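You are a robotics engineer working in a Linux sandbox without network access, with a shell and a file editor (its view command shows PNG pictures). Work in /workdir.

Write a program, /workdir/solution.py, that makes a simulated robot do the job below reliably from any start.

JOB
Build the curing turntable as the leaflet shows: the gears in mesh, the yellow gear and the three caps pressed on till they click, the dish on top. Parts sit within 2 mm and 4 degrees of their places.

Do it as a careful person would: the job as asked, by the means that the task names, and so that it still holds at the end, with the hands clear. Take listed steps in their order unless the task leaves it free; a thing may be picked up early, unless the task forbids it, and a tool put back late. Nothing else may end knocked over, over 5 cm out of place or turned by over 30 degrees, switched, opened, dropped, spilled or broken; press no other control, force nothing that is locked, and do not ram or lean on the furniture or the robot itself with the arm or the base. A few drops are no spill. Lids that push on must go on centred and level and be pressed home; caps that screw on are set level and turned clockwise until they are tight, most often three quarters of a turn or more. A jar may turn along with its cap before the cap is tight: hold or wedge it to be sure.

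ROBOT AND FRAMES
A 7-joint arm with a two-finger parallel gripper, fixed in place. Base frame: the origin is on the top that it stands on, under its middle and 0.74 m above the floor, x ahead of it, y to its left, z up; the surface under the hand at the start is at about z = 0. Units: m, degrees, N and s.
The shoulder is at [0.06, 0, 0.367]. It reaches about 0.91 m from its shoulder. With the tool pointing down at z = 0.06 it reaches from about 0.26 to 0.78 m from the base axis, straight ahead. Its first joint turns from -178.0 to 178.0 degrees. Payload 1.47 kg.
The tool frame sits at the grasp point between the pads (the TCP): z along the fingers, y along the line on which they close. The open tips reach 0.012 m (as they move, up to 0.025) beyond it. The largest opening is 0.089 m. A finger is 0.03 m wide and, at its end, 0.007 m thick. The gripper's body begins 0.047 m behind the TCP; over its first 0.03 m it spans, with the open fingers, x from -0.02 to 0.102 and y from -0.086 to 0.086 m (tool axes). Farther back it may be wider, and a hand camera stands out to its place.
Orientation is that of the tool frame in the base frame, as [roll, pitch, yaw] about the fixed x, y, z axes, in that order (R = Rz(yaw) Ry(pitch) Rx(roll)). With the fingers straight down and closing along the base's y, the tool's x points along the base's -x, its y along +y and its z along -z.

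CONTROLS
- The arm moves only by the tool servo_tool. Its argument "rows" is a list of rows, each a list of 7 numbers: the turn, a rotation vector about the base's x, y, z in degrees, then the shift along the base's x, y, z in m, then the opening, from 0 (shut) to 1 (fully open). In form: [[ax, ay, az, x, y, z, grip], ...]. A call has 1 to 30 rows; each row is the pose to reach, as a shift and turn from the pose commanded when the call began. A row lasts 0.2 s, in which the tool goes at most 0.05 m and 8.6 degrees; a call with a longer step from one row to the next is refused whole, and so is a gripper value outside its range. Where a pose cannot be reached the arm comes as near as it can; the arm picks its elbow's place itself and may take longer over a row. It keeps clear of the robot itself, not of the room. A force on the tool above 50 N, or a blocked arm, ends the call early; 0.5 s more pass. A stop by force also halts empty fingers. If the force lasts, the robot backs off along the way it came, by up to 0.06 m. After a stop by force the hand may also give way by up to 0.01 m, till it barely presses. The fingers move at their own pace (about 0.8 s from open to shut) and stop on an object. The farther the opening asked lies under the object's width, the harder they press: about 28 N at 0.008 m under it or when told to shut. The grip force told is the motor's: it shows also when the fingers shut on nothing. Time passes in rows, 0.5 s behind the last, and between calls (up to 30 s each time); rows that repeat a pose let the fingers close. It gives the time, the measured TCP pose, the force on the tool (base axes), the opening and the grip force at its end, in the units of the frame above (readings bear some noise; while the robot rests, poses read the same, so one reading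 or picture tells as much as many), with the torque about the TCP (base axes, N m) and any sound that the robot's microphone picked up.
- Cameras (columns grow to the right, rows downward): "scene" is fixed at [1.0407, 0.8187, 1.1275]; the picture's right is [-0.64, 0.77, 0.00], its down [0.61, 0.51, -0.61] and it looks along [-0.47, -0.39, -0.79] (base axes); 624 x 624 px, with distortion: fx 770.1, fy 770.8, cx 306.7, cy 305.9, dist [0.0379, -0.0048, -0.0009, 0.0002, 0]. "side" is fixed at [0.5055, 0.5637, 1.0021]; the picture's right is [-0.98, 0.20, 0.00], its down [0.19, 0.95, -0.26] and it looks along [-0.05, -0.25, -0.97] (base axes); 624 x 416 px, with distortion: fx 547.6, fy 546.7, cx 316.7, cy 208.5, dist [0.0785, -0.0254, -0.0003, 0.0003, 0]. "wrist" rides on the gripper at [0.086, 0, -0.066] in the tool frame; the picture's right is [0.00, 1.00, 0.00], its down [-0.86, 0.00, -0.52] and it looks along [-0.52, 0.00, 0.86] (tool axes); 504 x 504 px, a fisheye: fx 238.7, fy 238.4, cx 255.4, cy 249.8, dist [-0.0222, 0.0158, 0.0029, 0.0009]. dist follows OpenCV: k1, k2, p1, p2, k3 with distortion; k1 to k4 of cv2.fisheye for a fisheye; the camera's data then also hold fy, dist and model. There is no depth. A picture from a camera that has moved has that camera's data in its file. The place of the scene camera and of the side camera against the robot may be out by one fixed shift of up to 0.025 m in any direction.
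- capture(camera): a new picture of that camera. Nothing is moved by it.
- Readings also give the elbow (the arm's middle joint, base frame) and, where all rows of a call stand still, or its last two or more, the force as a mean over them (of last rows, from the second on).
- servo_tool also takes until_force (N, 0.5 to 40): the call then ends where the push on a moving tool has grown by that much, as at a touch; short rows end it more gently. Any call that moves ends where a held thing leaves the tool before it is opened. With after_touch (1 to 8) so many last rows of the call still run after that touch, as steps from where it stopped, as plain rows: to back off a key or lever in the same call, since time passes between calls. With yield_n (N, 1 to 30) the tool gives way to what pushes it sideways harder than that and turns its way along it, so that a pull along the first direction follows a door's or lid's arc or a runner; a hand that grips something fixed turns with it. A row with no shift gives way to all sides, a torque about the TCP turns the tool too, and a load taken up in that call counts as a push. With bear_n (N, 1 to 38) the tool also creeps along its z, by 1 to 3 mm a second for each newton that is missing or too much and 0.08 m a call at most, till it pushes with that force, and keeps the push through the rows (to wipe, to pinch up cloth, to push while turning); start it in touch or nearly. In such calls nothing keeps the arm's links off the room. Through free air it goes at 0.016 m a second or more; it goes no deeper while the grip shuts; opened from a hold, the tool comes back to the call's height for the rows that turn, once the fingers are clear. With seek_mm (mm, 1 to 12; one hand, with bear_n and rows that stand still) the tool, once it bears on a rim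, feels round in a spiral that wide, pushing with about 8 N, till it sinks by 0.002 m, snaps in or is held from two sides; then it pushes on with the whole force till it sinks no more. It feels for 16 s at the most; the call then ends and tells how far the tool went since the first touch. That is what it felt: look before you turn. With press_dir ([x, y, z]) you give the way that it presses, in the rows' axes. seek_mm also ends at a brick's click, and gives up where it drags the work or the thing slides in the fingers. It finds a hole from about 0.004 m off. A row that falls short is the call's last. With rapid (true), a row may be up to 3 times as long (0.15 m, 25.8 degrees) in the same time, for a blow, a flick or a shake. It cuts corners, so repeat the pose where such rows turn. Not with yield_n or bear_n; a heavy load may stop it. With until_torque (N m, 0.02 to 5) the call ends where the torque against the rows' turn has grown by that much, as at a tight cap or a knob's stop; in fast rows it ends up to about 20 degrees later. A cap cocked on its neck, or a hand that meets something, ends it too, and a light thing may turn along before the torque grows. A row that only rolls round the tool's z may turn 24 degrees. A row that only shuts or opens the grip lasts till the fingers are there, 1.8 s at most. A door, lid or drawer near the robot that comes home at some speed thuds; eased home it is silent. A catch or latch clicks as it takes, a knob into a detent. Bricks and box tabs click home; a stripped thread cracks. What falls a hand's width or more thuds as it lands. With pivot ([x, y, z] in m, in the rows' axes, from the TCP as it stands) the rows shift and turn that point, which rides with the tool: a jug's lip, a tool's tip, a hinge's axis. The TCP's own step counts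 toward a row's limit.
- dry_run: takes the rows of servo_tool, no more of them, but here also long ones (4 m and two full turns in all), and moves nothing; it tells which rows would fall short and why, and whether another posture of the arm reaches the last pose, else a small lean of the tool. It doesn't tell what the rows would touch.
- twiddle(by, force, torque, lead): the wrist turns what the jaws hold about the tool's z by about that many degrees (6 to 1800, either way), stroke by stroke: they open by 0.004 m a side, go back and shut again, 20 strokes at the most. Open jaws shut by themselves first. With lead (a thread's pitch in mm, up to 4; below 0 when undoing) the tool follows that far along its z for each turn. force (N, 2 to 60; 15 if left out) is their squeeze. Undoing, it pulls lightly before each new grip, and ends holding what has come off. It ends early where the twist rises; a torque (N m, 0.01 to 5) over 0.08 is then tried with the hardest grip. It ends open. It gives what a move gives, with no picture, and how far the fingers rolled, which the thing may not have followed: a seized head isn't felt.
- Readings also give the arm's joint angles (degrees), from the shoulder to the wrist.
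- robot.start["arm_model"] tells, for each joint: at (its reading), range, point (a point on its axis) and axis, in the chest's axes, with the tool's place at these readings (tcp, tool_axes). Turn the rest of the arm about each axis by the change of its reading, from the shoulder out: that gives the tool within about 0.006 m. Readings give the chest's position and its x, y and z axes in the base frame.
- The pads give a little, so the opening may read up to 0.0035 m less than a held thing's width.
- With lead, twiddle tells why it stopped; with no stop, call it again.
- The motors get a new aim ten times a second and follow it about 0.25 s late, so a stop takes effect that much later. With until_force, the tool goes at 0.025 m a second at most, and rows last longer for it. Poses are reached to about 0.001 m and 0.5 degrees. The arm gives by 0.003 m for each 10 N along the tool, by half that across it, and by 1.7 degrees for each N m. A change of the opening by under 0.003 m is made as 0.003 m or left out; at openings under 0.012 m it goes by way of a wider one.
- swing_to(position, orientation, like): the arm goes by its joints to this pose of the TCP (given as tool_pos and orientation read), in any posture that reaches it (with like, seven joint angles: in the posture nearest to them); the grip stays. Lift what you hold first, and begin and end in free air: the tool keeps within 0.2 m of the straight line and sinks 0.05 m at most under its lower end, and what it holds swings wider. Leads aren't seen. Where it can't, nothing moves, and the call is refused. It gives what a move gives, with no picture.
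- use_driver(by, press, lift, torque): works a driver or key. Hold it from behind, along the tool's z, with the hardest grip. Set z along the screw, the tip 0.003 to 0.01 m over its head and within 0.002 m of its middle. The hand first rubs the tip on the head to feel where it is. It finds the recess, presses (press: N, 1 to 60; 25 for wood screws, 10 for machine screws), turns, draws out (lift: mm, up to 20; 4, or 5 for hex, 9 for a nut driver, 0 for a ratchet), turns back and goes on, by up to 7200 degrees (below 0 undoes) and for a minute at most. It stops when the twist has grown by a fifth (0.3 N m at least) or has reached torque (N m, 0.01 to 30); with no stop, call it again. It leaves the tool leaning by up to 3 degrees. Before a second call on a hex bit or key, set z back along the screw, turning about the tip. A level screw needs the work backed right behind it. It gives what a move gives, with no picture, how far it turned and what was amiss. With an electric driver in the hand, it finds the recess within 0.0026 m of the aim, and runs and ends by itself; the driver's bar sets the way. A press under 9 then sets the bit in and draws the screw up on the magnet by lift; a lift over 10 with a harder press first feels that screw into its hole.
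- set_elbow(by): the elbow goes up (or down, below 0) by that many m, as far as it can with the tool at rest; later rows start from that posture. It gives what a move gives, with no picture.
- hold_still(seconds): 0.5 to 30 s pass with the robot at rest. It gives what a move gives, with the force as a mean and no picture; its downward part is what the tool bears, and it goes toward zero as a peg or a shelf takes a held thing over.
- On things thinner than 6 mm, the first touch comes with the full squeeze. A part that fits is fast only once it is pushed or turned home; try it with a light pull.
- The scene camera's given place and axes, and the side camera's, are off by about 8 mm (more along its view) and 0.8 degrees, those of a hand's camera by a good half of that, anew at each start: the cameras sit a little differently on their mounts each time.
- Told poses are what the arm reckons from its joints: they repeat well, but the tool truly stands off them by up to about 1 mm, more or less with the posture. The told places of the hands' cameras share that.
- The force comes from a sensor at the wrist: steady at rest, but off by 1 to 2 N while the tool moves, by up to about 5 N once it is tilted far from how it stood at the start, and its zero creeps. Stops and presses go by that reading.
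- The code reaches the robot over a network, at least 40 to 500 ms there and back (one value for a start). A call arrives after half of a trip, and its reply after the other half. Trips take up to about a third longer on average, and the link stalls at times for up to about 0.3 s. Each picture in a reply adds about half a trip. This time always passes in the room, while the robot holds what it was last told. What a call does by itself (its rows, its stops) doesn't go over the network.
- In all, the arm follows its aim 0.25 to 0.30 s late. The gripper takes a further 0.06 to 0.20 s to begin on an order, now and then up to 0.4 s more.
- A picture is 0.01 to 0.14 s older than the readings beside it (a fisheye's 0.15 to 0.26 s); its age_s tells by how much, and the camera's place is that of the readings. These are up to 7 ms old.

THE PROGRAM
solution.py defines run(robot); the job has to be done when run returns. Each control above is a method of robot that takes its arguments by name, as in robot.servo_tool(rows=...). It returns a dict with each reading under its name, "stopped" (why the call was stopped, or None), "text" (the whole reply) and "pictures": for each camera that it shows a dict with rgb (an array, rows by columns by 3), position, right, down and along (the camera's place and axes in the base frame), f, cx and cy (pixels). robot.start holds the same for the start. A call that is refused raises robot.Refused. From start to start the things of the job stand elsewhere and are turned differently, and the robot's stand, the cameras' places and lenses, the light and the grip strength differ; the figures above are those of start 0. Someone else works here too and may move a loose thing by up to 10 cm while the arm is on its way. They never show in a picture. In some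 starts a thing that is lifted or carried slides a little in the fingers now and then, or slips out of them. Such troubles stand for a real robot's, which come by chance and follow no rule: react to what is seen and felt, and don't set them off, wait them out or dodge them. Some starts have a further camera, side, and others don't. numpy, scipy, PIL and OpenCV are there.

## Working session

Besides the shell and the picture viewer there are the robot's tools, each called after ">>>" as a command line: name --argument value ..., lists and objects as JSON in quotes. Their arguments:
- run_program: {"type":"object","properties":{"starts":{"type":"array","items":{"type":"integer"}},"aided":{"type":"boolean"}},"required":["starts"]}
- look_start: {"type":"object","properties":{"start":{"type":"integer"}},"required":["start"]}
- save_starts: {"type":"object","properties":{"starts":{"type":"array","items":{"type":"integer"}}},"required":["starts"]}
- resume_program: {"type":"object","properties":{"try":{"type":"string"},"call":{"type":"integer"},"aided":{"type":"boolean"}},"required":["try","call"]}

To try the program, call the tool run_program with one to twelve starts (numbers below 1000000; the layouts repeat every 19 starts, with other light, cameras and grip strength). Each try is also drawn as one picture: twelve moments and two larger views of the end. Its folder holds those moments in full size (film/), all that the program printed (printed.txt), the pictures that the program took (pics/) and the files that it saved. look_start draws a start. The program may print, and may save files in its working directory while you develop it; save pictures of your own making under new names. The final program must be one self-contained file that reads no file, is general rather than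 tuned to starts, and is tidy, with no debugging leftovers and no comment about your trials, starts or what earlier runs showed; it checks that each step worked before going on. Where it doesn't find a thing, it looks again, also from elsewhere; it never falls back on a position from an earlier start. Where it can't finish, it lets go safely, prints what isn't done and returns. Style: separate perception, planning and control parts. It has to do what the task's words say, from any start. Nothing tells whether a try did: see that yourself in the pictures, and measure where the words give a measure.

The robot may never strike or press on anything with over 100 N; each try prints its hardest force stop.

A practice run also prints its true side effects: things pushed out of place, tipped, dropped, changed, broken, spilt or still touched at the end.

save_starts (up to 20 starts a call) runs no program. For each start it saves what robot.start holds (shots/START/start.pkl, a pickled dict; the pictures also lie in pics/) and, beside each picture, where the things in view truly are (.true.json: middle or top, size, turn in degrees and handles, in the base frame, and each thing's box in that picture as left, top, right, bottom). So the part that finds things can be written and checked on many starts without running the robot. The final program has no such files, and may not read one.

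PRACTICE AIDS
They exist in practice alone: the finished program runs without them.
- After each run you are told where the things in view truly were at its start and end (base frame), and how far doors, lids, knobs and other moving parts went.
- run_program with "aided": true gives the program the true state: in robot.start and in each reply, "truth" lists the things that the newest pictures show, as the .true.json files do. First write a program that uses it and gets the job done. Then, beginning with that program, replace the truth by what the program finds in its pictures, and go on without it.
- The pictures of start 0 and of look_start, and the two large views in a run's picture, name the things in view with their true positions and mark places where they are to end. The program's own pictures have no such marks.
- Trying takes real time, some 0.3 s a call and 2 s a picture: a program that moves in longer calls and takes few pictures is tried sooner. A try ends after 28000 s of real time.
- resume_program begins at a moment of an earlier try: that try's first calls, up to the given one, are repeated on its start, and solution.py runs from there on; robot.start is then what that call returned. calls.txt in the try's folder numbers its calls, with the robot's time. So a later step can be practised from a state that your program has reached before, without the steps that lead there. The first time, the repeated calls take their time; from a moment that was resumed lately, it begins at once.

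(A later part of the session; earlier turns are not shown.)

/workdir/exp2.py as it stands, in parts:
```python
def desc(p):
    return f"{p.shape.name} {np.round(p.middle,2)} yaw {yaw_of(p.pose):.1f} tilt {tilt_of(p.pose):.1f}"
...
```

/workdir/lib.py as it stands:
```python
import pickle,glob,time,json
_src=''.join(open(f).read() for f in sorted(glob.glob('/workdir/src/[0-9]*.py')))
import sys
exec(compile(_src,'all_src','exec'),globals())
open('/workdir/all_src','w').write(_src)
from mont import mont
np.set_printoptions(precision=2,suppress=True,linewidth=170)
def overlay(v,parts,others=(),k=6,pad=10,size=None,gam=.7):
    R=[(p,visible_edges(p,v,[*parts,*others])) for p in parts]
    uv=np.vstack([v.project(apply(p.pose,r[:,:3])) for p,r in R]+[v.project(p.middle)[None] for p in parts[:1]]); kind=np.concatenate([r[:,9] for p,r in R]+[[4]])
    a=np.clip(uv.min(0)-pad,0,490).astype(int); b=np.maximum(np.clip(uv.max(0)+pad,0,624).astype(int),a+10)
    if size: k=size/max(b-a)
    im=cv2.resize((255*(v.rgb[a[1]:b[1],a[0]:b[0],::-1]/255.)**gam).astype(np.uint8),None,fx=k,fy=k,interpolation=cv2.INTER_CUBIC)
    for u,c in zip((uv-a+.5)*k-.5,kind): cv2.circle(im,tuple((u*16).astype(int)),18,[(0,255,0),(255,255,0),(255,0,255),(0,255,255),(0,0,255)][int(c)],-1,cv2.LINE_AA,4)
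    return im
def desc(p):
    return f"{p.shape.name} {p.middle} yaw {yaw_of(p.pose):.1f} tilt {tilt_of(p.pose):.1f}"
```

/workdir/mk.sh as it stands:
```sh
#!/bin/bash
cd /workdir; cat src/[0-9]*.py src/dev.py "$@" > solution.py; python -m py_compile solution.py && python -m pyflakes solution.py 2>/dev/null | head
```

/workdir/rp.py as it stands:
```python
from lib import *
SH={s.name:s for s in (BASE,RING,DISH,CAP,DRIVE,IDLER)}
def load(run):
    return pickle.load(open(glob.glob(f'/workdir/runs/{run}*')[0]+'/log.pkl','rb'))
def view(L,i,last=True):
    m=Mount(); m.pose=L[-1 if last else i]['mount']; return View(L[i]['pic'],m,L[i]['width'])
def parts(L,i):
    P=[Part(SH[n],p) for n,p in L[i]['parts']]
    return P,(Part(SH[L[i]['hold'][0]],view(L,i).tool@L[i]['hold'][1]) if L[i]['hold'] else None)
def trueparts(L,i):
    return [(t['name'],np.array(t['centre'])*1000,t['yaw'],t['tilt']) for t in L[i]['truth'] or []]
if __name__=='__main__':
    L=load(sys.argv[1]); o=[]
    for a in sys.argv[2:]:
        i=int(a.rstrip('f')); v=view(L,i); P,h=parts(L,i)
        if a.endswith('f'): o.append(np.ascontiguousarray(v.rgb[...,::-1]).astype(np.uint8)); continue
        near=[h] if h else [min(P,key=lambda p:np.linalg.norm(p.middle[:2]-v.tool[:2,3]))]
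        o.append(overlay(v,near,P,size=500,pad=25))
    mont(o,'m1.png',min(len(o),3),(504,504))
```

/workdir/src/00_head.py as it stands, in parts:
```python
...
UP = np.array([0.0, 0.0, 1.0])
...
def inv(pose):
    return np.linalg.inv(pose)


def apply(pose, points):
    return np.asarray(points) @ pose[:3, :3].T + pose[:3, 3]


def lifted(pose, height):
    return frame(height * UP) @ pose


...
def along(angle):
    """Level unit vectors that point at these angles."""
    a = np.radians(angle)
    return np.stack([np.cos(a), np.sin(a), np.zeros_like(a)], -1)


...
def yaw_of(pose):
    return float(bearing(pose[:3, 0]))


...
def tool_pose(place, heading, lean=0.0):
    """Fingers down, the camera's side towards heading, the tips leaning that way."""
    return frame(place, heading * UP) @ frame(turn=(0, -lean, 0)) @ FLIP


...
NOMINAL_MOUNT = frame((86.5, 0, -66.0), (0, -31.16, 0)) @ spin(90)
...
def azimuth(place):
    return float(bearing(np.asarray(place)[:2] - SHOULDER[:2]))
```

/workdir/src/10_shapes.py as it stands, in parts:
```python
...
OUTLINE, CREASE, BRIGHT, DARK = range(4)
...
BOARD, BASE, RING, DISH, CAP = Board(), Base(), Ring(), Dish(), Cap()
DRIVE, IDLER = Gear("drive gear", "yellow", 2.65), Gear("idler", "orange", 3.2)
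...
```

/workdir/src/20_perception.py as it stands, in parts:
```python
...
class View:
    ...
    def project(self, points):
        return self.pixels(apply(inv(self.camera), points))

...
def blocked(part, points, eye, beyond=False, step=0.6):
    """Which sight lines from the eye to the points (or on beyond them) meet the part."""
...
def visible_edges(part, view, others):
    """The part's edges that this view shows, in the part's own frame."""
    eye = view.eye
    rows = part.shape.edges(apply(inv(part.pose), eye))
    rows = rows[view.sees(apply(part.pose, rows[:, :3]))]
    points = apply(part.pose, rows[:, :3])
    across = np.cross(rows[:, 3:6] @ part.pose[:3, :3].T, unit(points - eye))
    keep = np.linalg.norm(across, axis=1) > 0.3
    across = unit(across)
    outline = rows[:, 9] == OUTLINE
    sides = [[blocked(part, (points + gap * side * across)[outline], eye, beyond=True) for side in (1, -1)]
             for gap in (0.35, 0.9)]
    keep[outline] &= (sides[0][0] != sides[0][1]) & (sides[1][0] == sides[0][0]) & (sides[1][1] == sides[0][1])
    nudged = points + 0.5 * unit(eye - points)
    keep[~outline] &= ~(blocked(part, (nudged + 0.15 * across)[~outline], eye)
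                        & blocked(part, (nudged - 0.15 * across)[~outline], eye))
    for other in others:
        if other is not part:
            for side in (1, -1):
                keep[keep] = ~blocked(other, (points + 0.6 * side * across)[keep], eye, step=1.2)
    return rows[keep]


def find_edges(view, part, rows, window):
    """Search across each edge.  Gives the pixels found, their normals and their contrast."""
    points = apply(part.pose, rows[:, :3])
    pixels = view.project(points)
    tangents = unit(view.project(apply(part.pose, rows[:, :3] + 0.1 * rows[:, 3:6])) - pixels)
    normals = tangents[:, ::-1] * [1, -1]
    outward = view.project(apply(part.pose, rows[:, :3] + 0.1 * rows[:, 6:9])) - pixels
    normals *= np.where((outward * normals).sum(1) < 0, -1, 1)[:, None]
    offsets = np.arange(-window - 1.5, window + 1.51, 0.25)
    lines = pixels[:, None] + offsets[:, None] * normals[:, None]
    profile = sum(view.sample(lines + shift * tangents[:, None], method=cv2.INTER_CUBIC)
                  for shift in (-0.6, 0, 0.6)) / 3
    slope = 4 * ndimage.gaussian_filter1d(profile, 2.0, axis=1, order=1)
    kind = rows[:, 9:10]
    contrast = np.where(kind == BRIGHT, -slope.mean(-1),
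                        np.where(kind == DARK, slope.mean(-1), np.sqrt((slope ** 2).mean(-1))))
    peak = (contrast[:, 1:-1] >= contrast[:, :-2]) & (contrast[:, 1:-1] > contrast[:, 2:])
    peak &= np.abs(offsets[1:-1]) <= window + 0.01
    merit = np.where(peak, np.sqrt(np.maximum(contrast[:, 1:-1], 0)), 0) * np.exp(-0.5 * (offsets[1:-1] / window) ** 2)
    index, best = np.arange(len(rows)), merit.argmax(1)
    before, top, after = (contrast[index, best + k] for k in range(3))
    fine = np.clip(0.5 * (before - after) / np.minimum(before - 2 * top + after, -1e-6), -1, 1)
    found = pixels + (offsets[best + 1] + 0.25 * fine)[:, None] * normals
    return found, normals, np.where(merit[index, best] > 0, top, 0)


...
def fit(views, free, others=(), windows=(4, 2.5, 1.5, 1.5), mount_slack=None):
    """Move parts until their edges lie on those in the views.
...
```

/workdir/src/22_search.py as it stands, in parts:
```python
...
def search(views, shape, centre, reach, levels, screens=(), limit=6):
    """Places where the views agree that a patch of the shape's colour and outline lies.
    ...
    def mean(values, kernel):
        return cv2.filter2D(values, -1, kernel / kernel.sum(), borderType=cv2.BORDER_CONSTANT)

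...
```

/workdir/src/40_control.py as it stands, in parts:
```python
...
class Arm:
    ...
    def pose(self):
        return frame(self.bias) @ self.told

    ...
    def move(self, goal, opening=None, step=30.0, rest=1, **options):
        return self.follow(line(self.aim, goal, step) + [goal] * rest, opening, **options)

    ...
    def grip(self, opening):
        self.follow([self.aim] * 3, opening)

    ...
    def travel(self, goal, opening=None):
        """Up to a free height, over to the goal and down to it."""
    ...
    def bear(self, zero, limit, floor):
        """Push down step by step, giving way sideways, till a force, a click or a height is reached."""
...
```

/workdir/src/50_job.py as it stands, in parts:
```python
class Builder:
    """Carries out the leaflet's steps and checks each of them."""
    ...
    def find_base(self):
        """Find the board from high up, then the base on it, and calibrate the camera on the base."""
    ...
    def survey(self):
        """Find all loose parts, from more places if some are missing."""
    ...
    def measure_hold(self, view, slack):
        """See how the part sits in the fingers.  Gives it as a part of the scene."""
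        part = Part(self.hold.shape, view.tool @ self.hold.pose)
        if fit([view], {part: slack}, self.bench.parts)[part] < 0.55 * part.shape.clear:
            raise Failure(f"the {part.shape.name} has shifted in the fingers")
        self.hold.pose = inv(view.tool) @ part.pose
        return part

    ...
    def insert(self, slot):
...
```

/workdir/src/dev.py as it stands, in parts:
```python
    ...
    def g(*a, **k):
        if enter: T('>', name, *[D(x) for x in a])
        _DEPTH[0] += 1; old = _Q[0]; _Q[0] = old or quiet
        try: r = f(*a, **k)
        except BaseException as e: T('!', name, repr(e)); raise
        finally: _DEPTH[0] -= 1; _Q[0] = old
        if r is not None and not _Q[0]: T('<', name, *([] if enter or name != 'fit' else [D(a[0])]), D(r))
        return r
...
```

View /workdir/m1.png

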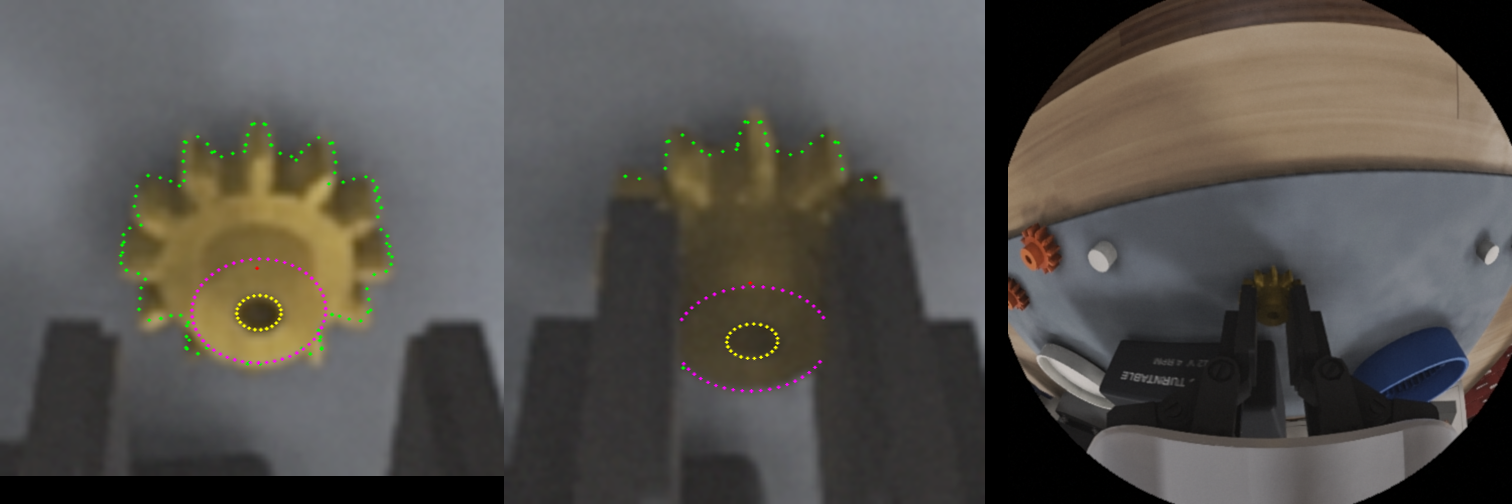

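```bash
cd /workdir && python - <<'E'
p='/workdir/src/20_perception.py'; s=open(p).read()
s=s.replace('''    return found, normals, np.where(merit[index, best] > 0, top, 0)''','''    shade = np.clip(130 / (profile[index, best + 1].mean(-1) + 10), 1, 3)
    return found, normals, np.where(merit[index, best] > 0, shade * top, 0)''')
open(p,'w').write(s)
E
cat > t6.py <<'E'
from rp import *
L=load('008'); v=view(L,14); P,h=parts(L,14)
print(fit([v],{h:[1.5,1.5,.1,.3,.3,3]},P),desc(h))
rows=visible_edges(h,v,P); f,n,c=find_edges(v,h,rows,1.5); miss=((f-v.project(apply(h.pose,rows[:,:3])))*n).sum(1)
for k in range(4):
    q=rows[:,9]==k
    if q.any(): print(k,q.sum(),np.round(c[q],0),np.round(miss[q],1))
v=view(L,13); P,h=parts(L,13); g=[p for p in P if p.shape is DRIVE][0]; print(fit([v],{g:[1.5,1.5,0,0,0,3]},P).values(),desc(g)); print(inv(NOMINAL_MOUNT)@v.mount.pose)
rows=visible_edges(g,v,P); f,n,c=find_edges(v,g,rows,1.5); miss=((f-v.project(apply(g.pose,rows[:,:3])))*n).sum(1)
for k in range(2,4):
    q=rows[:,9]==k
    if q.any(): print(k,q.sum(),np.round(c[q],0),np.round(miss[q],1))
E
python t6.py
```

```text
{<lib.Part object at 0x7fbfbadaa750>: 0.45389190206833935} drive gear [ 344.06 -370.89   17.33] yaw 22.0 tilt 0.1
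0 37 [ 9. 33. 10. 13. 22. 25. 10. 16. 15.  9.  0. 14. 26. 23.  8. 15. 19.  8. 10. 10. 23.  0. 26. 16.  0. 20. 29. 28. 18. 30. 18. 19. 12. 10.  0.  9. 16.] [ 0.4  0.   0.  -0.6 -0.4  0.1 -0.  -0.7  0.6 -0.6 -2.5  1.1  1.3  1.2  0.6  0.8  1.2 -0.3 -0.5  0.1  0.3 -2.5 -1.4 -0.5 -2.5 -0.4 -0.8 -0.3 -0.4  0.5  0.9  0.4  0.9
  0.9 -2.5  0.7  0.8]
2 40 [ 0.  3.  2.  6.  9.  7.  2.  0.  2.  0.  0.  0.  0.  0.  0.  0.  0.  0.  0.  0.  0.  0.  0.  0.  0.  6.  4.  8. 12.  9.  4.  7.  3.  0.  0.  0.  0.  0.  0.  0.] [-2.5 -1.5 -0.6 -0.7 -0.9 -0.9 -1.1 -3.  -1.6 -2.5 -3.  -3.  -3.  -2.5 -3.  -3.  -3.  -2.8 -2.6 -2.6 -3.  -2.5 -2.7 -2.7 -2.5  1.   0.2 -0.6 -0.6 -0.3  1.2 -0.3 -0.2
 -2.7 -3.  -2.5 -3.  -2.9 -2.5 -2.5]
3 23 [11. 10. 10.  9. 10. 12. 12. 14. 13. 17. 19. 18. 13. 10. 10.  9.  8.  8. 12. 18. 18. 15. 13.] [ 0.   0.3  0.3  0.4  0.5  0.5  0.2 -0.1 -0.2 -0.1  0.1  0.3  0.3  0.6  0.6  1.1 -1.3 -0.9  0.   0.1 -0.1 -0.2 -0. ]
dict_values([0.6832859574266129]) drive gear [ 344.1  -370.48   17.  ] yaw 22.3 tilt 0.0
[[ 1.    0.01  0.   -4.64]
 [-0.01  1.   -0.01 -0.12]
 [-0.    0.01  1.    4.72]
 [ 0.    0.    0.    1.  ]]
2 50 [10. 12. 11.  6.  7. 11. 14. 14. 11. 18. 32. 46. 44. 34. 29. 24. 24. 19. 19. 26. 27. 26. 26. 22. 21. 22. 22. 18.  2.  0. 13. 12. 11.  0.  0.  0.  0.  0.  0.  0.  4.  3.
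  0.  1.  2.  2.  5.  8.  6. 10.] [-0.2 -1.4 -1.1 -0.9 -0.6  0.2  0.1 -0.2 -0.2  1.5  0.5  0.3  0.2 -0.  -0.1  0.1  0.2  0.  -0.   0.2  0.1  0.   0.2  0.3  0.1 -0.   0.  -0.  -0.6 -2.5  1.3  0.2  1.4
 -3.  -3.  -3.  -3.  -2.9 -3.  -0.9 -0.  -0.3 -2.5 -0.8  1.5  0.7 -0.   0.2 -0.2 -0.2]
3 23 [39. 40. 41. 44. 46. 49. 55. 54. 52. 52. 54. 58. 59. 62. 57. 52. 48. 52. 47. 49. 46. 40. 38.] [ 0.4  0.3  0.2  0.  -0.1 -0.4 -0.7 -0.7 -0.5 -0.3 -0.2 -0.2  0.   0.1  0.1  0.1  0.2  0.4  0.4  0.3  0.3  0.4  0.4]
```

```bash
cd /workdir && python - <<'E'
p='/workdir/src/20_perception.py'; s=open(p).read()
a=s.index("    outline = rows[:, 9] == OUTLINE\n"); b=s.index("    nudged = points")
s=s[:a]+'''    tested = np.isin(rows[:, 9], (OUTLINE, BRIGHT))
    sides = [[blocked(part, (points + gap * side * across)[tested], eye, beyond=True) for side in (1, -1)]
             for gap in (0.35, 0.9)]
    free = np.zeros(len(rows), bool)
    free[tested] = (sides[0][0] != sides[0][1]) & (sides[1][0] == sides[0][0]) & (sides[1][1] == sides[0][1])
    rows[free, 9] = OUTLINE
    outline = rows[:, 9] == OUTLINE
    keep &= free | ~outline
'''+s[b:]
open(p,'w').write(s)
E
sed -i 's/< 0.55 \* part.shape.clear/< 0.4 * part.shape.clear/' src/50_job.py; python t6.py | grep Part; ./mk.sh
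```

```text
{<lib.Part object at 0x7f103e8aa750>: 0.6274683655948814} drive gear [ 344.04 -370.74   17.33] yaw 21.2 tilt 0.1
```

>>> run_program --starts '[12]' --aided true

```text
start 12: the program ran to its end; ended at 574 s after 371 calls; force stops 0; side effects: none; picture: runs/009_start12/film.png
truly, at the start (base frame, m): turntable base middle [0.25, -0.31, 0.047], turned 90.0 degrees; orange idler gear middle [0.393, -0.225, 0.017], turned -41.0 degrees; orange idler gear middle [0.319, 0.002, 0.009], turned -50.0 degrees; orange idler gear middle [0.355, -0.134, 0.017], turned 151.0 degrees; blue ring gear middle [0.23, -0.485, 0.025], turned 90.0 degrees; white drip dish middle [0.23, -0.135, 0.02], turned 90.0 degrees; yellow drive gear middle [0.345, -0.371, 0.017], turned -98.0 degrees; white axle cap middle [0.381, -0.282, 0.014], turned -78.0 degrees; white axle cap middle [0.355, -0.516, 0.014], turned 90.0 degrees; white axle cap middle [0.355, -0.562, 0.014], turned 90.0 degrees; turntable leaflet middle [0.011, -0.427, 0.133], turned 90.0 degrees; turntable kit board middle [0.27, -0.31, 0.004], turned 90.0 degrees; sanding block middle [0.19, -0.85, 0.125], turned 90.0 degrees
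truly, at the end (base frame, m): turntable base middle [0.25, -0.311, 0.047], turned 90.0 degrees; orange idler gear middle [0.22, -0.311, 0.07], turned 46.0 degrees; orange idler gear middle [0.266, -0.285, 0.07], turned -164.0 degrees; orange idler gear middle [0.265, -0.337, 0.07], turned 167.0 degrees; blue ring gear middle [0.251, -0.311, 0.077], turned 140.0 degrees; white drip dish middle [0.251, -0.31, 0.099], turned 72.0 degrees; yellow drive gear middle [0.25, -0.311, 0.07], turned -122.0 degrees; white axle cap middle [0.22, -0.311, 0.084], turned -45.0 degrees; white axle cap middle [0.265, -0.337, 0.084], turned 117.0 degrees; white axle cap middle [0.266, -0.285, 0.084], turned -145.0 degrees; turntable kit board middle [0.27, -0.31, 0.004], turned 90.0 degrees; turntable leaflet middle [0.011, -0.427, 0.133], turned 90.0 degrees
pictures 65 calls 371 cpu 36
```

```bash
cd /workdir; cat > tr.py <<'E'
import sys,re,glob
s=open(glob.glob('/workdir/runs/'+sys.argv[1]+'*')[0]+'/trace.txt').read()
s=s.replace("the force on the tool changed by as much as was asked; the commanded pose now lies on the row'",'TOUCH')
s=re.sub(r'TOUCH[^\n]*','TOUCH',s); s=re.sub(r'(?<=\S) +',' ',s); s=re.sub(r'\[ ','[',s); s=re.sub(r'(?m)^ +',lambda m:' '*(len(m.group())//2),s)
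s=s.replace('drive gear','drive').replace('< fit ','').replace(' t0.0','')
if len(sys.argv)>2 and sys.argv[2]!='-': s='\n'.join(l for l in s.split('\n') if not re.search(sys.argv[2],l))
print(s)
E
python tr.py 009 'candidates|best_fit|examine|> measure_hold|< measure_hold|plan_fitting|> fetch|> inspect|< hover|track_base|> hover|> release' | cut -c1-330 | sed -E 's/ T \[[^]]*\]//' | head -150
```

```text
> find_base 
 < find_board True
 < spot_base (base[253.2 -303.1 46.5] y0.0, base[245.2 -463.1 46.5] y0.0)
 < calibrate True
> survey 
 (v7, v8, v9, v10) {board[270.4 -310.4 4. ] y90.0:0.81}
> install drive@0
    (v11, v12) {drive[344.6 -370.7 17. ] y21.8:0.80}
  > take drive[344.6 -370.7 17. ] y21.8
   < plan_grasp ([344.6 -370.7 44. ] h-8 l0, hold[0. 0. 35.99] ax[-0. -0. -1.] )
   #43 74.8 [344.1 -370.6 69.3] F [-0.1 0.1 -0.1] w28.3
   (v13) {drive[344.1 -370.8 17. ] y22.5:0.68}
   #45 78.0 [344.6 -370.6 43.9] F [0. 0.1 0. ] w28.3
   #46 79.8 [344.5 -370.6 43.9] F [0.1 0.1 -0. ] w16.0
    (v14) {drive[344. -370.9 16.9] y21.7 t0.2:0.63}
   #48 81.4 [343.8 -370.1 64.1] F [-0.1 0.1 -0.3] w16.0
 > insert drive@0
   #51 86.2 [250.6 -310.2 129.5] F [-0.1 0. -0.3] w16.0
    (v15) {drive[249.9 -310.2 102.8] y0.4 t0.1:0.67}
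    (v15) {base[249.1 -309.4 46.5] y90.1:0.90}
   #53 88.1 [249.8 -309.7 128.6] F [0. 0.2 -0.3] w16.0
  #54 92.5 [250. -309.7 110. ] F [0.1 0.1 -0.3] w16.0 stopped in row 19: the force on the tool changed by as much as was asked; the commanded pose now lies on the r
  #55 93.7 [250. -309.7 110. ] F [0.1 0.2 -0.3] w16.0
  #56 95.0 [249.8 -309.5 108.9] F [0.1 0.1 -0.3] w16.0
  #57 96.4 [249.9 -309.5 107.3] F [-0.1 0.2 -0.2] w16.0
  #58 97.8 [249.7 -309.7 105.8] F [-0.1 0.2 -0.1] w16.0
  #59 99.1 [249.6 -309.7 104.4] F [-0.2 0.2 -0.1] w16.0
  #60 100.5 [249.6 -309.7 103.1] F [-0.1 0.1 -0.2] w16.0
  #61 101.9 [249.7 -309.9 101.2] F [0. 0.1 -0.4] w16.0
  #62 103.2 [249.8 -309.7 99.9] F [-0. 0.2 -0.3] w16.0
  #63 104.6 [249.7 -309.7 98.7] F [0. 0. -0.2] w16.0
  #64 105.9 [249.5 -309.9 97.3] F [-0.4 0.5 1. ] w16.0
  #65 107.3 [249.4 -309.9 97.2] F [-1.2 1.9 5.2] w16.0
  #66 108.6 [249.4 -309.9 97.1] F [-2.4 3.7 10.6] w16.0
  #67 109.9 [249.4 -309.9 97.1] F [-2.4 3.7 10.8] w16.0
  #68 111.3 [249.5 -309.9 97.1] F [-3.3 2.4 12.3] w16.0
  #69 112.4 [249.5 -309.4 97.3] F [-0.5 -2.3 0. ] w16.0
   #70 114.2 [248.6 -308.9 97.3] F [-1.2 -1.8 0.1] w27.6
   #71 115.7 [248.8 -308.1 121.8] F [0.2 0.1 -0.2] w27.9
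 > press drive@0
  < plan_pressing [249.1 -309.4 102.8] h-60 l0
  #72 117.5 [248.9 -308.1 122.8] F [-0.1 0.1 -0.2] w27.9
  #73 119.3 [249. -308.2 122.8] F [-0.1 0.1 -0.2] w0.0
  #76 123.1 [249.4 -309.5 113. ] F [0. 0.1 -0.3] w0.0
  #77 124.2 [249.3 -309.5 113.2] F [0. 0.1 -0.2] w0.0
  #78 126.9 [249. -309.3 104.5] F [0.1 -0.1 0. ] w0.0 stopped in row 10: the force on the tool changed by as much as was asked; the commanded pose now lies on the r
  #79 128.0 [249.1 -309.3 104.5] F [0. 0. 0.] w0.0
  #80 129.4 [249.2 -309.6 104.5] F [-0.2 0.2 2.3] w0.0
  #81 130.8 [249.4 -309.7 104.4] F [-1.5 2.4 8.1] w0.0
  #82 132.1 [249.4 -309.7 104.4] F [-1.1 2.2 9.8] w0.0
  #83 133.4 [249.4 -309.7 104.3] F [-2.2 3.9 15.1] w0.0
  #84 134.8 [249.4 -309.7 104.3] F [-1.7 3.6 16.8] w0.0
  #85 136.1 [249.4 -309.7 104.2] F [-2.7 5.4 21.9] w0.0
  #86 137.5 [249.4 -309.7 104.1] F [-2.1 4.9 23.5] w0.0
  #87 138.8 [249.4 -309.5 103.3] F [-4. 4.7 25.9] w0.0 heard: snap
  #88 140.8 [249.3 -309.1 117.6] F [0.1 0.1 -0.2] w0.0
 > verify drive@0
  #89 142.4 [249.1 -309.1 135.3] F [-0.1 0.1 -0.2] w60.1
   (v16) {base[249.6 -309.5 46.5] y90.0:0.90, drive[249.5 -309.4 69.6] y-2.2 local[0.05 0.09 52.59]:0.82}
  (v16) {drive[249.5 -309.6 70.2] y-2.3 t0.3 local[-0.07 0.09 53.17]:0.82}
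> install idler@1
    (v17, v18) {idler[392.7 -224.7 17. ] y18.8:0.80}
  > take idler[392.7 -224.7 17. ] y18.8
   < plan_grasp ([392.7 -224.7 44. ] h-86 l0, hold[0. -0. 35.99] ax[-0. -0. -1.] )
   #99 159.2 [392.4 -224.8 69.2] F [0. 0.1 -0.2] w27.9
   (v19) {idler[392.5 -224.2 17. ] y18.4:0.82}
   #101 162.3 [392.1 -224.4 44.3] F [0.1 0.1 -0.1] w27.9
   #102 164.0 [392. -224.4 44.3] F [-0. 0.2 0. ] w15.6
    (v20) {idler[391.9 -224.3 17.4] y19.1 t0.1:0.75}
   #104 165.7 [392.1 -224.1 63.8] F [0.1 0.2 -0.3] w15.6
 > insert idler@1
   #107 171.4 [219.5 -309.4 129.2] F [0. 0.2 -0.1] w15.6
    (v21) {idler[219.7 -309.7 102.5] y106.6 t0.1:0.68}
    (v21) {base[249.6 -309.8 46.5] y90.0:0.90, drive[249.5 -309.9 70.2] y-1.9 t0.3 local[-0.04 0.09 53.2 ]:0.83}
   #109 173.2 [219.4 -309.4 129.2] F [0.1 0.2 -0.2] w15.6
  #110 179.6 [219.5 -310. 96.8] F [0. 1.3 2.8] w15.6
  #111 180.7 [219.5 -310. 96.8] F [-0.2 1.4 2.9] w15.6
  #112 182.1 [219.5 -310. 96.8] F [-0.8 2.4 6. ] w15.6
  #113 183.3 [219.5 -310. 96.8] F [0.2 0.3 0.2] w15.6
   #114 184.8 [219.5 -310. 96.7] F [0.2 0.2 -0.1] w27.6
   #115 186.3 [219.2 -309.2 121.7] F [0.1 0.2 -0.1] w27.6
 > verify idler@1
  #116 187.5 [219.4 -309.4 135.1] F [0.1 0. -0.1] w59.5
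   (v22) {base[249.6 -309.9 46.5] y90.1:0.87, drive[249.6 -309.9 70.2] y-1.9 t0.3 local[-0.01 0.07 53.22]:0.80, idler[219.5 -310. 69.6] y107.7 local[-0.06 30.13 52.59]:0.61}
  (v22) {idler[219.5 -310.1 70.3] y107.2 t0.6 local[-0.16 30.23 53.25]:0.76}
> install idler@2
    (v23, v24) {idler[354.7 -133.8 17. ] y0.9:0.82}
  > take idler[354.7 -133.8 17. ] y0.9
   < plan_grasp ([354.7 -133.8 44. ] h-89 l0, hold[0. 0. 35.99] ax[0. -0. -1.] )
   #126 204.2 [354.7 -133.3 69. ] F [0. 0. -0.1] w27.6
   (v25) {idler[354.7 -133.2 17. ] y0.8:0.81}
   #128 207.2 [354.5 -132.7 43.7] F [0. 0. 0.] w27.6
   #129 209.0 [354.5 -132.8 43.8] F [0. -0. 0.2] w16.0
    (v26) {idler[354.5 -132.8 16.5] y0.6 t0.1:0.68}
   #131 210.7 [354.6 -132.7 63.8] F [0.1 0. -0.3] w16.0
 > insert idler@2
   #134 215.1 [264.7 -335.7 128.5] F [-0.2 0. -0.3] w16.0
    (v27) {idler[264.7 -336.1 101.7] y16.7 t0.3:0.64}
    (v27) {base[249.5 -309.4 46.5] y90.2:0.69, drive[249.5 -309.5 70.2] y-1.8 t0.3 local[-0.01 0.07 53.22]:0.00, idler[219.4 -309.7 70.2] y106.1 t0.6 local[-0.21 30.24 53.22]:0.62}
   #136 216.9 [264.3 -335. 128.9] F [-0. 0.1 -0.3] w16.0
  #137 223.6 [264.5 -334.9 96.3] F [0. 0. 0.3] w16.0 stopped in row 28: the force on the tool changed by as much as was asked; the commanded pose now lies on the r
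  #138 224.7 [264.5 -334.9 96.3] F [0. 0.1 0.2] w16.0
  #139 226.1 [264.5 -335. 96.3] F [-0.5 1. 2.7] w16.0
  #140 227.4 [264.6 -335. 96.3] F [-1. 2. 5.3] w16.0
  #141 228.6 [264.5 -334.9 96.3] F [0. 0. 0.3] w16.0
   #142 230.1 [264.5 -335. 96.3] F [0. -0. 0.] w27.9
   #143 231.6 [264.3 -334.9 120.8] F [-0.2 0. -0.3] w27.9
 > verify idler@2
  #144 232.8 [264.3 -334.9 135.1] F [0.1 -0.2 0. ] w60.1
   (v28) {base[249.6 -309.9 46.5] y90.2:0.63, drive[249.6 -310. 70.2] y-2.1 t0.3 local[-0.02 0.09 53.22]:0.77, idler[219.5 -310.3 70.1] y108.0 t0.6 local[-0.29 30.21 53.14]:0.75, idler[264.7 -335.8 69.5] y17.2 local[-25.95 -14.97 52.54]:0.69}
  (v28) {idler[264.7 -335.9 69.9] y17.2 t0.2 local[-26.02 -14.98 52.94]:0.73}
> install idler@3
    (v29, v30) {idler[319.2 2.2 9. ] y10.1:0.76}
  > take idler[319.2 2.2 9. ] y10.1
   < plan_grasp ([319.2 2.2 36. ] h-20 l0, hold[0. 0. 35.99] ax[0. -0. -1.] )
   #154 247.9 [319. 1.9 60.2] F [-0.1 0.1 0. ] w27.9
   (v31) {idler[318.7 2.2 9. ] y9.6:0.73}
   #156 251.1 [318.4 2.2 36.2] F [-0.2 0. 0.1] w27.9
   #157 252.8 [318.3 2.2 36.2] F [-0.2 -0. 0.1] w16.0
    (v32) {idler[318.6 1.9 9.4] y10.1 t0.1:0.67}
   #159 254.5 [318.7 2.5 55.6] F [0. 0.1 -0.2] w16.0
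 > insert idler@3
   #162 260.7 [264.8 -283.8 129.1] F [-0.1 0. -0.1] w16.0
    (v33) {idler[264.2 -284.3 102.3] y-101.8 t0.3:0.62}
    (v33) {base[249.8 -309.6 46.5] y90.1:0.84, drive[249.8 -309.6 70.2] y-1.9 t0.3 local[0. 0.09 53.25]:0.84, idler[219.6 -309.9 70.2] y107.6 t0.6 local[-0.24 30.34 53.18]:0.82, idler[265. -335.7 70. ] y17.6 t0.2 local[-26.15 -15.1 53.01]:0.69}
   #164 262.6 [265.5 -283.3 129. ] F [-0. -0.1 0. ] w16.0
  #165 269.3 [265.3 -283.4 96.8] F [-0.2 0. 0.1] w16.0 stopped in row 28: the force on the tool changed by as much as was asked; the commanded pose now lies on the r
  #166 270.4 [265.3 -283.4 96.8] F [0. 0. 0.1] w16.0
  #167 271.8 [265.3 -283.4 96.8] F [-0.7 0.8 2.8] w16.0
  #168 273.2 [265.3 -283.4 96.8] F [-1.3 1.8 5.5] w16.0
  #169 274.3 [265.3 -283.4 96.8] F [-0.8 0.8 3. ] w16.0
   #170 276.4 [265.3 -283.4 96.8] F [-0.1 0. 0.3] w27.9
   #171 278.0 [265.4 -283.2 121. ] F [0. 0. -0.1] w27.9
 > verify idler@3
  #172 279.1 [265.4 -283.2 134.7] F [0. 0. -0.4] w60.1
   (v34) {base[249.9 -309.7 46.5] y90.0:0.84, drive[249.8 -309.7 70.2] y-1.9 t0.2 local[0.02 0.15 53.25]:0.80, idler[219.6 -310. 70.2] y107.5 t0.5 local[-0.28 30.41 53.19]:0.83, idler[265.1 -335.9 70. ] y17.5 t0.2 local[-26.16 -15.16 53.05]:0.76, idler[265.1 -283.7 69.6] y-104.1 local[26.01 -15.13 52.58]:0.74}
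  (v34) {idler[265.1 -283.8 69.9] y-104.1 t0.4 local[25.92 -15.21 52.9 ]:0.77}
> install cap@1
    (v35, v36) {cap[380.8 -282. 13.5] y-3.2:0.71}
  > take cap[380.8 -282. 13.5] y-3.2
   < plan_grasp ([380.8 -282. 35.5] h-93 l0, hold[0. 0. 27.46] ax[0. -0. -1.] )
   #182 295.0 [380. -282.1 60.4] F [-0.1 -0.1 -0.2] w26.0
   (v37) {cap[380.6 -282. 13.5] y-3.2:0.74}
   #184 298.1 [380. -282.2 35.9] F [0.2 0. -0.2] w26.0
   #185 299.8 [380. -282.2 35.9] F [0.2 0. -0.1] w13.7
    (v38) {cap[379.7 -281.6 13.8] y-3.0 t0.1:0.43}
   #187 302.3 [380.1 -282.3 55.2] F [-0.1 0.1 -0.2] w13.7
 > insert cap@1
   #190 307.0 [220.1 -309.7 120.9] F [-0.1 -0.1 -0.1] w13.7
    (v39) {cap[220.2 -308.8 98.6] y30.0 t0.2:0.58}
```

View /workdir/runs/009_start12/film.png

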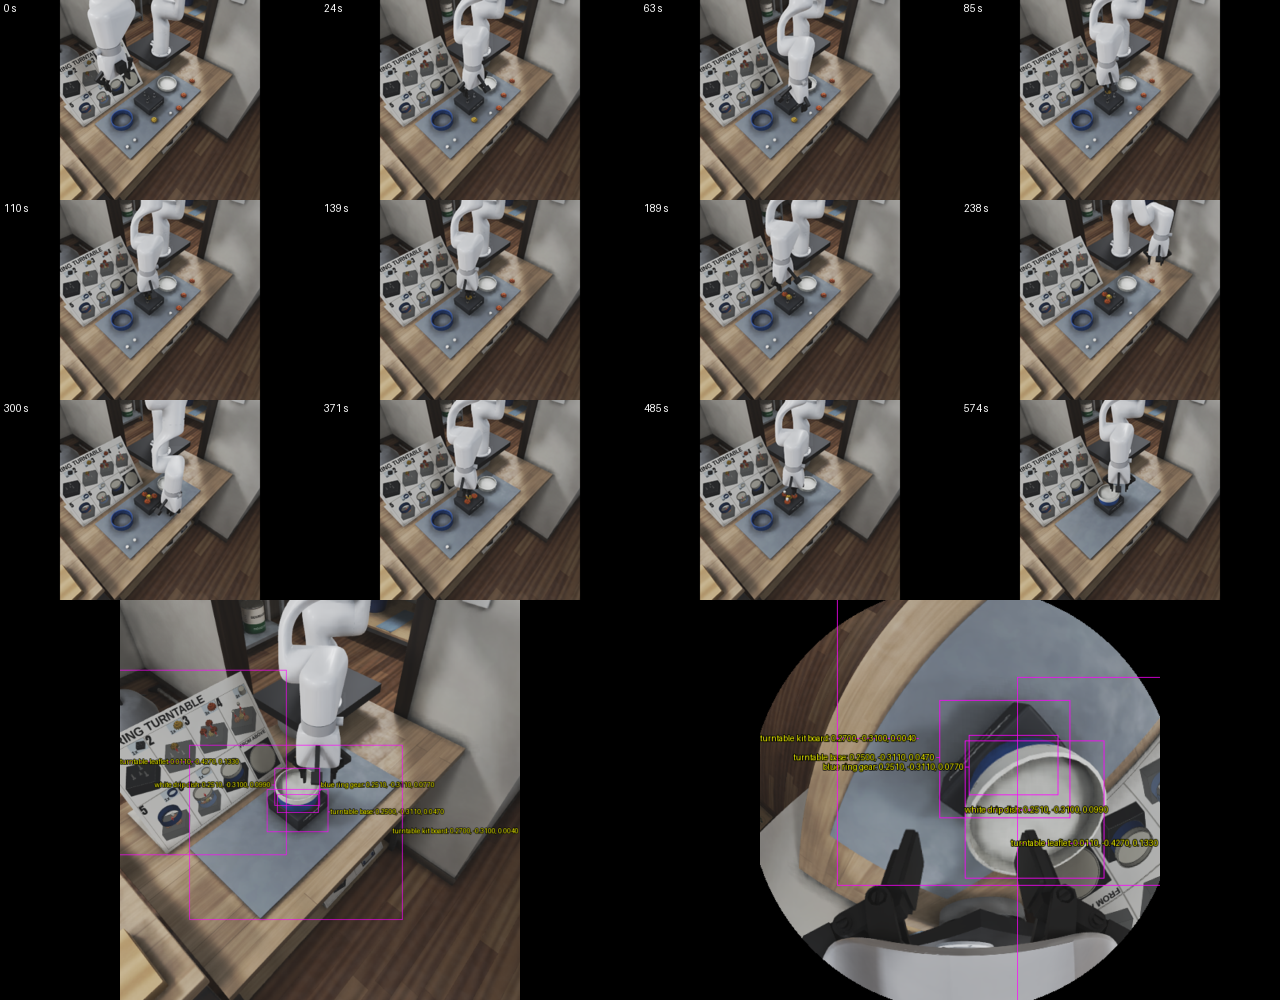

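```bash
cd /workdir && python tr.py 009 'candidates|best_fit|examine|> measure_hold|< measure_hold|plan_fitting|> fetch|> inspect|< hover|track_base|> hover|> release|plan_' | sed -E 's/stopped in row.*/TOUCH/; s/, (drive|idler)[^:]*:/ /g' | cut -c1-250 > /tmp/t.txt; awk '/install cap@1/,/install cap@2/' /tmp/t.txt | sed -E 's/ T \[[^]]*\]//' | tail -n +12; grep -n "snap\|heard" /tmp/t.txt; awk '/install ring/,0' /tmp/t.txt; ls -la --time-style=full-iso runs/009_start12 | head -5;  ls -la --time-style=full-iso runs/008_start12 | head -3
```

```text
    (v39) {cap[220.2 -308.8 98.6] y30.0 t0.2:0.58}
    (v39) {base[249.8 -309.4 46.5] y90.0:0.80 0.78 0.71 0.79 0.63}
   #192 309.0 [220.2 -309.6 120.7] F [-0.1 -0. -0.1] w13.7
  #193 312.3 [220.3 -310.3 107.5] F [-0.4 0.5 1.7] w13.7 TOUCH
  #194 313.4 [220.3 -310.2 107.6] F [-0.2 0.3 1.4] w13.7
  #195 314.8 [220.3 -310.3 107.5] F [-0.5 0.8 3.2] w13.7
  #196 316.1 [220.3 -310.3 107.4] F [-1.6 2.8 8.7] w13.7
  #197 317.4 [220.2 -310.3 107.4] F [-1. 2.5 10.5] w13.7
  #198 318.8 [220.2 -310.3 107.4] F [-1.3 3.4 13.3] w13.7
  #199 319.9 [219.8 -309.9 107.6] F [1.1 -1. 0.4] w13.7
   #200 321.7 [219.2 -309.2 107.8] F [0.2 -0.3 -0.2] w26.0
   #201 323.2 [219.5 -309.3 133.1] F [-0.1 0. -0.3] w26.0
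 > press cap@1
  #202 324.2 [219.3 -309.2 134.1] F [0. 0. -0.1] w26.0
  #203 325.9 [219.3 -309.2 134. ] F [-0. -0.1 -0.1] w0.0
  #206 329.1 [219.8 -309.5 123.6] F [0.1 -0.1 0. ] w0.0
  #207 330.3 [219.7 -309.5 123.8] F [0. -0.1 -0. ] w0.0
  #208 333.1 [220. -309.9 115.8] F [-0.2 0.2 0.5] w0.0 TOUCH
  #209 334.2 [219.9 -309.8 115.8] F [-0.2 0. 0.4] w0.0
  #210 335.6 [220. -310.1 115.7] F [-0.4 0.5 2.5] w0.0
  #211 337.0 [220.2 -310.3 115.5] F [-0.3 1. 7. ] w0.0
  #212 338.3 [220.4 -310.2 115.4] F [-2.1 1.2 10. ] w0.0
  #213 339.6 [220.3 -310.4 115.3] F [-1.7 3.2 12.9] w0.0
  #214 341.0 [220.3 -310.4 115.1] F [-2.8 2.9 17.4] w0.0
  #215 342.3 [220.1 -310.5 115. ] F [-1.9 4.8 20.2] w0.0
  #216 343.6 [219.9 -310.1 114. ] F [-2.8 4. 22.7] w0.0 heard: snap
  #217 345.4 [219.6 -309.5 128.5] F [-0.1 -0.1 -0.3] w0.0
 > verify cap@1
  #218 346.5 [219.9 -309.7 135.2] F [0. -0.1 -0.1] w60.1
   (v40) {base[249.9 -309.7 46.5] y90.0:0.82 0.83 0.54 0.78 0.77, cap[219.8 -309.8 84. ] y29.9 local[-0.06 30.02 70.47]:0.82}
  (v40) {cap[219.8 -309.9 84. ] y29.9 t0.1 local[-0.1 30.03 70.45]:0.82}
> install cap@2
53:  #87 138.8 [249.4 -309.5 103.3] F [-4. 4.7 25.9] T [0.19, 0.11, 0.02] w0.0 heard: snap
169:  #216 343.6 [219.9 -310.1 114. ] F [-2.8 4. 22.7] T [0.14, 0.07, 0.0] w0.0 heard: snap
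217:  #268 417.7 [265. -335.9 114.1] F [-3.3 4.6 27. ] T [0.16, 0.1, 0.01] w0.0 heard: snap
257:  #312 484.6 [264.8 -284.2 114.2] F [-1.4 2.9 15.1] T [0.1, 0.09, 0.0] w0.0 heard: snap
> install ring@0
    (v53, v54) {ring[229.7 -485. 24.5] y10.1:0.74}
  > take ring[229.7 -485. 24.5] y10.1
   #324 502.1 [180. -493.8 71.7] F [0. 0. -0.1] T [0.0, 0.0, 0.0] w19.6
   (v55) {ring[229.8 -484.7 24.5] y10.2:0.71}
   #326 505.2 [180.4 -493.7 46.7] F [0. 0.1 -0.1] T [0.0, 0.0, 0.0] w19.6
   #327 507.0 [180.4 -493.6 46.5] F [0.2 -0. -0.1] T [0.01, 0.0, -0.02] w6.0
    (v56) {ring[230.3 -483.5 24.2] y11.2 t1.1:0.68}
   #329 508.7 [180.1 -492.9 66.4] F [0. 0. -0.9] T [-0.01, 0.04, -0.01] w6.0
 > insert ring@0
   #332 513.0 [224.6 -354.2 137.1] F [0.1 0.1 -0.7] T [-0.04, 0.03, -0.01] w6.0
    (v57) {ring[249.9 -310.6 114.4] y60.5 t0.1:0.71}
    (v57) {base[249.8 -310.2 46.5] y90.1:0.81 0.82 0.58 0.68 0.36, cap[219.9 -310.3 83.9] y30.0 t0.1 local[-0.07 29.93 70.39]:0.67, cap[264.9 -336.1 84.1] y29.8 t0.1 local[-25.98 -15. 70.62]:0.00, cap[264.8 -284.3 84. ] y120.3 t0.1 local[25.9 -15.03 
   #334 515.1 [224.6 -354.2 137.2] F [0. 0. -0.7] T [-0.04, 0.03, -0.01] w6.0
  #335 521.9 [224.5 -354.1 101.3] F [0. -0.1 -0.7] T [-0.01, 0.03, 0.0] w6.0
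  #336 523.4 [225.2 -354.4 98.7] F [-0.6 -0.6 3. ] T [0.2, 0.14, 0.05] w6.0
  #337 524.5 [225.2 -354.4 98.7] F [-0.6 -0.6 3. ] T [0.2, 0.14, 0.05] w6.0
  #338 525.9 [225. -354.5 98.5] F [0.2 -0.6 4.3] T [0.22, 0.16, 0.01] w6.0
  #339 527.0 [224.6 -353.6 98.8] F [0.4 -0.3 0.8] T [0.08, 0.07, -0.02] w6.0
   #340 528.8 [224.4 -353.4 97.8] F [0.1 -0.1 0.2] T [0.02, 0.01, -0.01] w18.9
   #341 530.4 [224.9 -354.1 123.6] F [0.1 0. -0.1] T [-0.01, 0.03, -0.01] w18.9
 > verify ring@0
  #342 532.0 [225. -353.9 135. ] F [0.3 0. -0.3] T [-0.01, 0.05, 0.0] w60.5
   (v58) {base[249.7 -310.3 46.5] y89.9:0.77 0.81 0.52 0.43 0.53, cap[219.8 -310.4 83.9] y29.8 t0.1 local[-0.14 29.95 70.36]:0.69, cap[264.8 -336.4 84. ] y29.7 t0.1 local[-26.11 -15.07 70.53]:0.82, cap[264.8 -284.4 83.9] y120.2 t0.1 local[25.84 -15.0
  (v58) {ring[249.8 -310.4 76.1] y60.3 t1.3 local[0.13 0.18 51.61]:0.72}
> install dish@0
    (v59, v60) {dish[229.9 -135. 19.5] y-1.8:0.92}
  > take dish[229.9 -135. 19.5] y-1.8
   #352 547.4 [258.5 -88.3 69.2] F [0.3 0.1 -0.1] T [-0.02, 0.05, 0.0] w16.8
   (v61) {dish[229.5 -135.3 19.5] y-1.8:0.90}
   #354 550.4 [258.5 -88.6 44.3] F [0.1 0. -0.2] T [-0.01, 0.02, 0.0] w16.8
   #355 552.2 [258.5 -88.6 44.4] F [0.2 0. 0.1] T [0.0, 0.01, 0.0] w4.8
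    (v62) {dish[229.4 -136. 19.3] y-1.7 t0.3:0.87}
   #357 554.1 [258. -88.7 64.3] F [0.2 -0.3 -0.7] T [0.06, 0.02, -0.01] w4.8
 > insert dish@0
   #360 558.2 [292.2 -274.9 138.1] F [0.1 0. -0.8] T [0.01, 0.0, 0.0] w4.8
    (v63) {dish[250. -310.4 113. ] y-19.7 t0.1:0.90}
    (v63) {base[249.2 -310.1 46.5] y89.9:0.76 0.00 0.00 0.00 0.00, cap[219.3 -310.2 83.9] y29.8 t0.1 local[-0.14 29.95 70.36]:0.00, cap[264.2 -336.2 84. ] y29.6 t0.1 local[-26.11 -15.07 70.53]:0.00, cap[264.3 -284.3 83.9] y120.1 t0.1 local[25.84 -15.
   #362 560.4 [292.1 -275. 138.2] F [0.1 0. -0.7] T [0.0, 0.0, 0.0] w4.8
  #363 563.9 [292.1 -274.7 123.5] F [0.2 -0.2 0.1] T [-0.01, -0.03, 0.01] w4.8
  #364 565.1 [292.2 -274.9 123.4] F [-0.2 0.4 2. ] T [-0.04, -0.04, 0.0] w4.8
  #365 566.4 [292.2 -274.9 123.4] F [-0.3 0.4 2.5] T [-0.04, -0.05, 0.0] w4.8
  #366 567.8 [292.4 -275. 123.4] F [-1.1 1.5 5.4] T [-0.04, -0.03, -0.01] w4.8
  #367 568.9 [292.1 -274.8 123.4] F [0.4 -0.7 2.4] T [-0.03, -0.07, 0.01] w4.8
   #368 570.5 [291.8 -274.1 122.9] F [0.1 -0.1 0.4] T [0.0, 0.01, 0.0] w16.8
 > verify dish@0
   (v64) {base[249.9 -310.1 46.5] y89.7:0.44 0.00 0.00 0.00 0.00, cap[219.9 -310.1 83.9] y29.6 t0.1 local[-0.14 29.95 70.36]:0.00, cap[264.8 -336.3 84. ] y29.5 t0.1 local[-26.11 -15.07 70.53]:0.00, cap[265.1 -284.3 83.9] y119.9 t0.1 local[25.84 -15.0
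  (v64) {dish[250.2 -310. 98.6] y-19.6 t0.4 local[0.01 -0.37 79.08]:0.91}

total 49848
drwxr-xr-x  4 agent agent     4096 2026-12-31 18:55:06.006982343 +0000 .
drwxr-xr-x 15 agent agent     4096 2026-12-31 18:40:46.102941235 +0000 ..
-rw-r--r--  1 agent agent     8062 1970-01-01 00:00:00.000000000 +0000 calls.txt
drwxr-xr-x  2 agent agent     4096 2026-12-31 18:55:05.914982339 +0000 film
total 12392
drwxr-xr-x  4 agent agent     4096 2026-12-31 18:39:46.286938375 +0000 .
drwxr-xr-x 15 agent agent     4096 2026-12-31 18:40:46.102941235 +0000 ..
```

```bash
cd /workdir && cat > exp4.py <<'E'
def _build(self):
    self.find_base(); self.survey(); a=self.arm; B=self.bench
    def touch(name,p,top,h=None):
        tool=tool_pose(np.r_[p[:2],top+25],azimuth(p) if h is None else h)
        a.travel(lifted(tool,8),0); a.move(a.aim); z=a.force
        a.move(lifted(tool,-14),step=.8,rest=0,until_force=3); a.move(a.aim); a.bear(z,3,0)
        print(name,np.round(a.pose[:3,3]-25*UP,2),np.round(a.force-z,1)); a.move(lifted(tool,10))
    a.grip(0)
    g=lambda s:[p for p in B.loose if p.shape is s][0]
    touch('deck',apply(B.base.pose,(0,-42,0)),60,yaw_of(B.base.pose)+180)
    touch('pin',apply(B.base.pose,BASE.axles[1]),85)
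    touch('board',g(RING).middle,8)
    touch('ringtop',g(RING).middle+52*along(azimuth(g(RING).middle)),41)
    touch('dishfloor',g(DISH).middle+20*along(azimuth(g(DISH).middle)),20)
    touch('dishrim',g(DISH).middle+55*along(azimuth(g(DISH).middle)),31)
    touch('hub',g(DRIVE).middle,26)
    touch('cap',g(CAP).middle,19)
    touch('board',g(CAP).middle+[-10,35,0],8)
Builder.build=_build
E
./mk.sh exp4.py; python - <<'E'
import sys; sys.path.insert(0,'/workdir')
from rp import *
L=load('009')
for t in L[-1]['truth']: print(t['name'],t['centre'],t['size'],t['tilt'],t['foot_top_z'])
E
```

```text
turntable base [0.25, -0.311, 0.047] [0.118, 0.118, 0.077] 0 [0.008, 0.085]
orange idler gear [0.22, -0.311, 0.07] [0.034, 0.034, 0.018] 0 [0.061, 0.079]
orange idler gear [0.266, -0.285, 0.07] [0.034, 0.034, 0.018] 0 [0.061, 0.079]
orange idler gear [0.265, -0.337, 0.07] [0.034, 0.034, 0.018] 0 [0.061, 0.079]
blue ring gear [0.251, -0.311, 0.077] [0.108, 0.108, 0.033] 0 [0.06, 0.093]
white drip dish [0.251, -0.31, 0.099] [0.114, 0.114, 0.023] 0 [0.087, 0.11]
yellow drive gear [0.25, -0.311, 0.07] [0.034, 0.034, 0.018] 0 [0.061, 0.079]
white axle cap [0.22, -0.311, 0.084] [0.014, 0.014, 0.011] 0 [0.079, 0.09]
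white axle cap [0.265, -0.337, 0.084] [0.014, 0.014, 0.011] 0 [0.079, 0.09]
white axle cap [0.266, -0.285, 0.084] [0.014, 0.014, 0.011] 0 [0.079, 0.09]
turntable kit board [0.27, -0.31, 0.004] [0.56, 0.27, 0.008] 0 [0.0, 0.008]
turntable leaflet [0.011, -0.427, 0.133] [0.42, 0.193, 0.265] 0 [0.0, 0.265]
```

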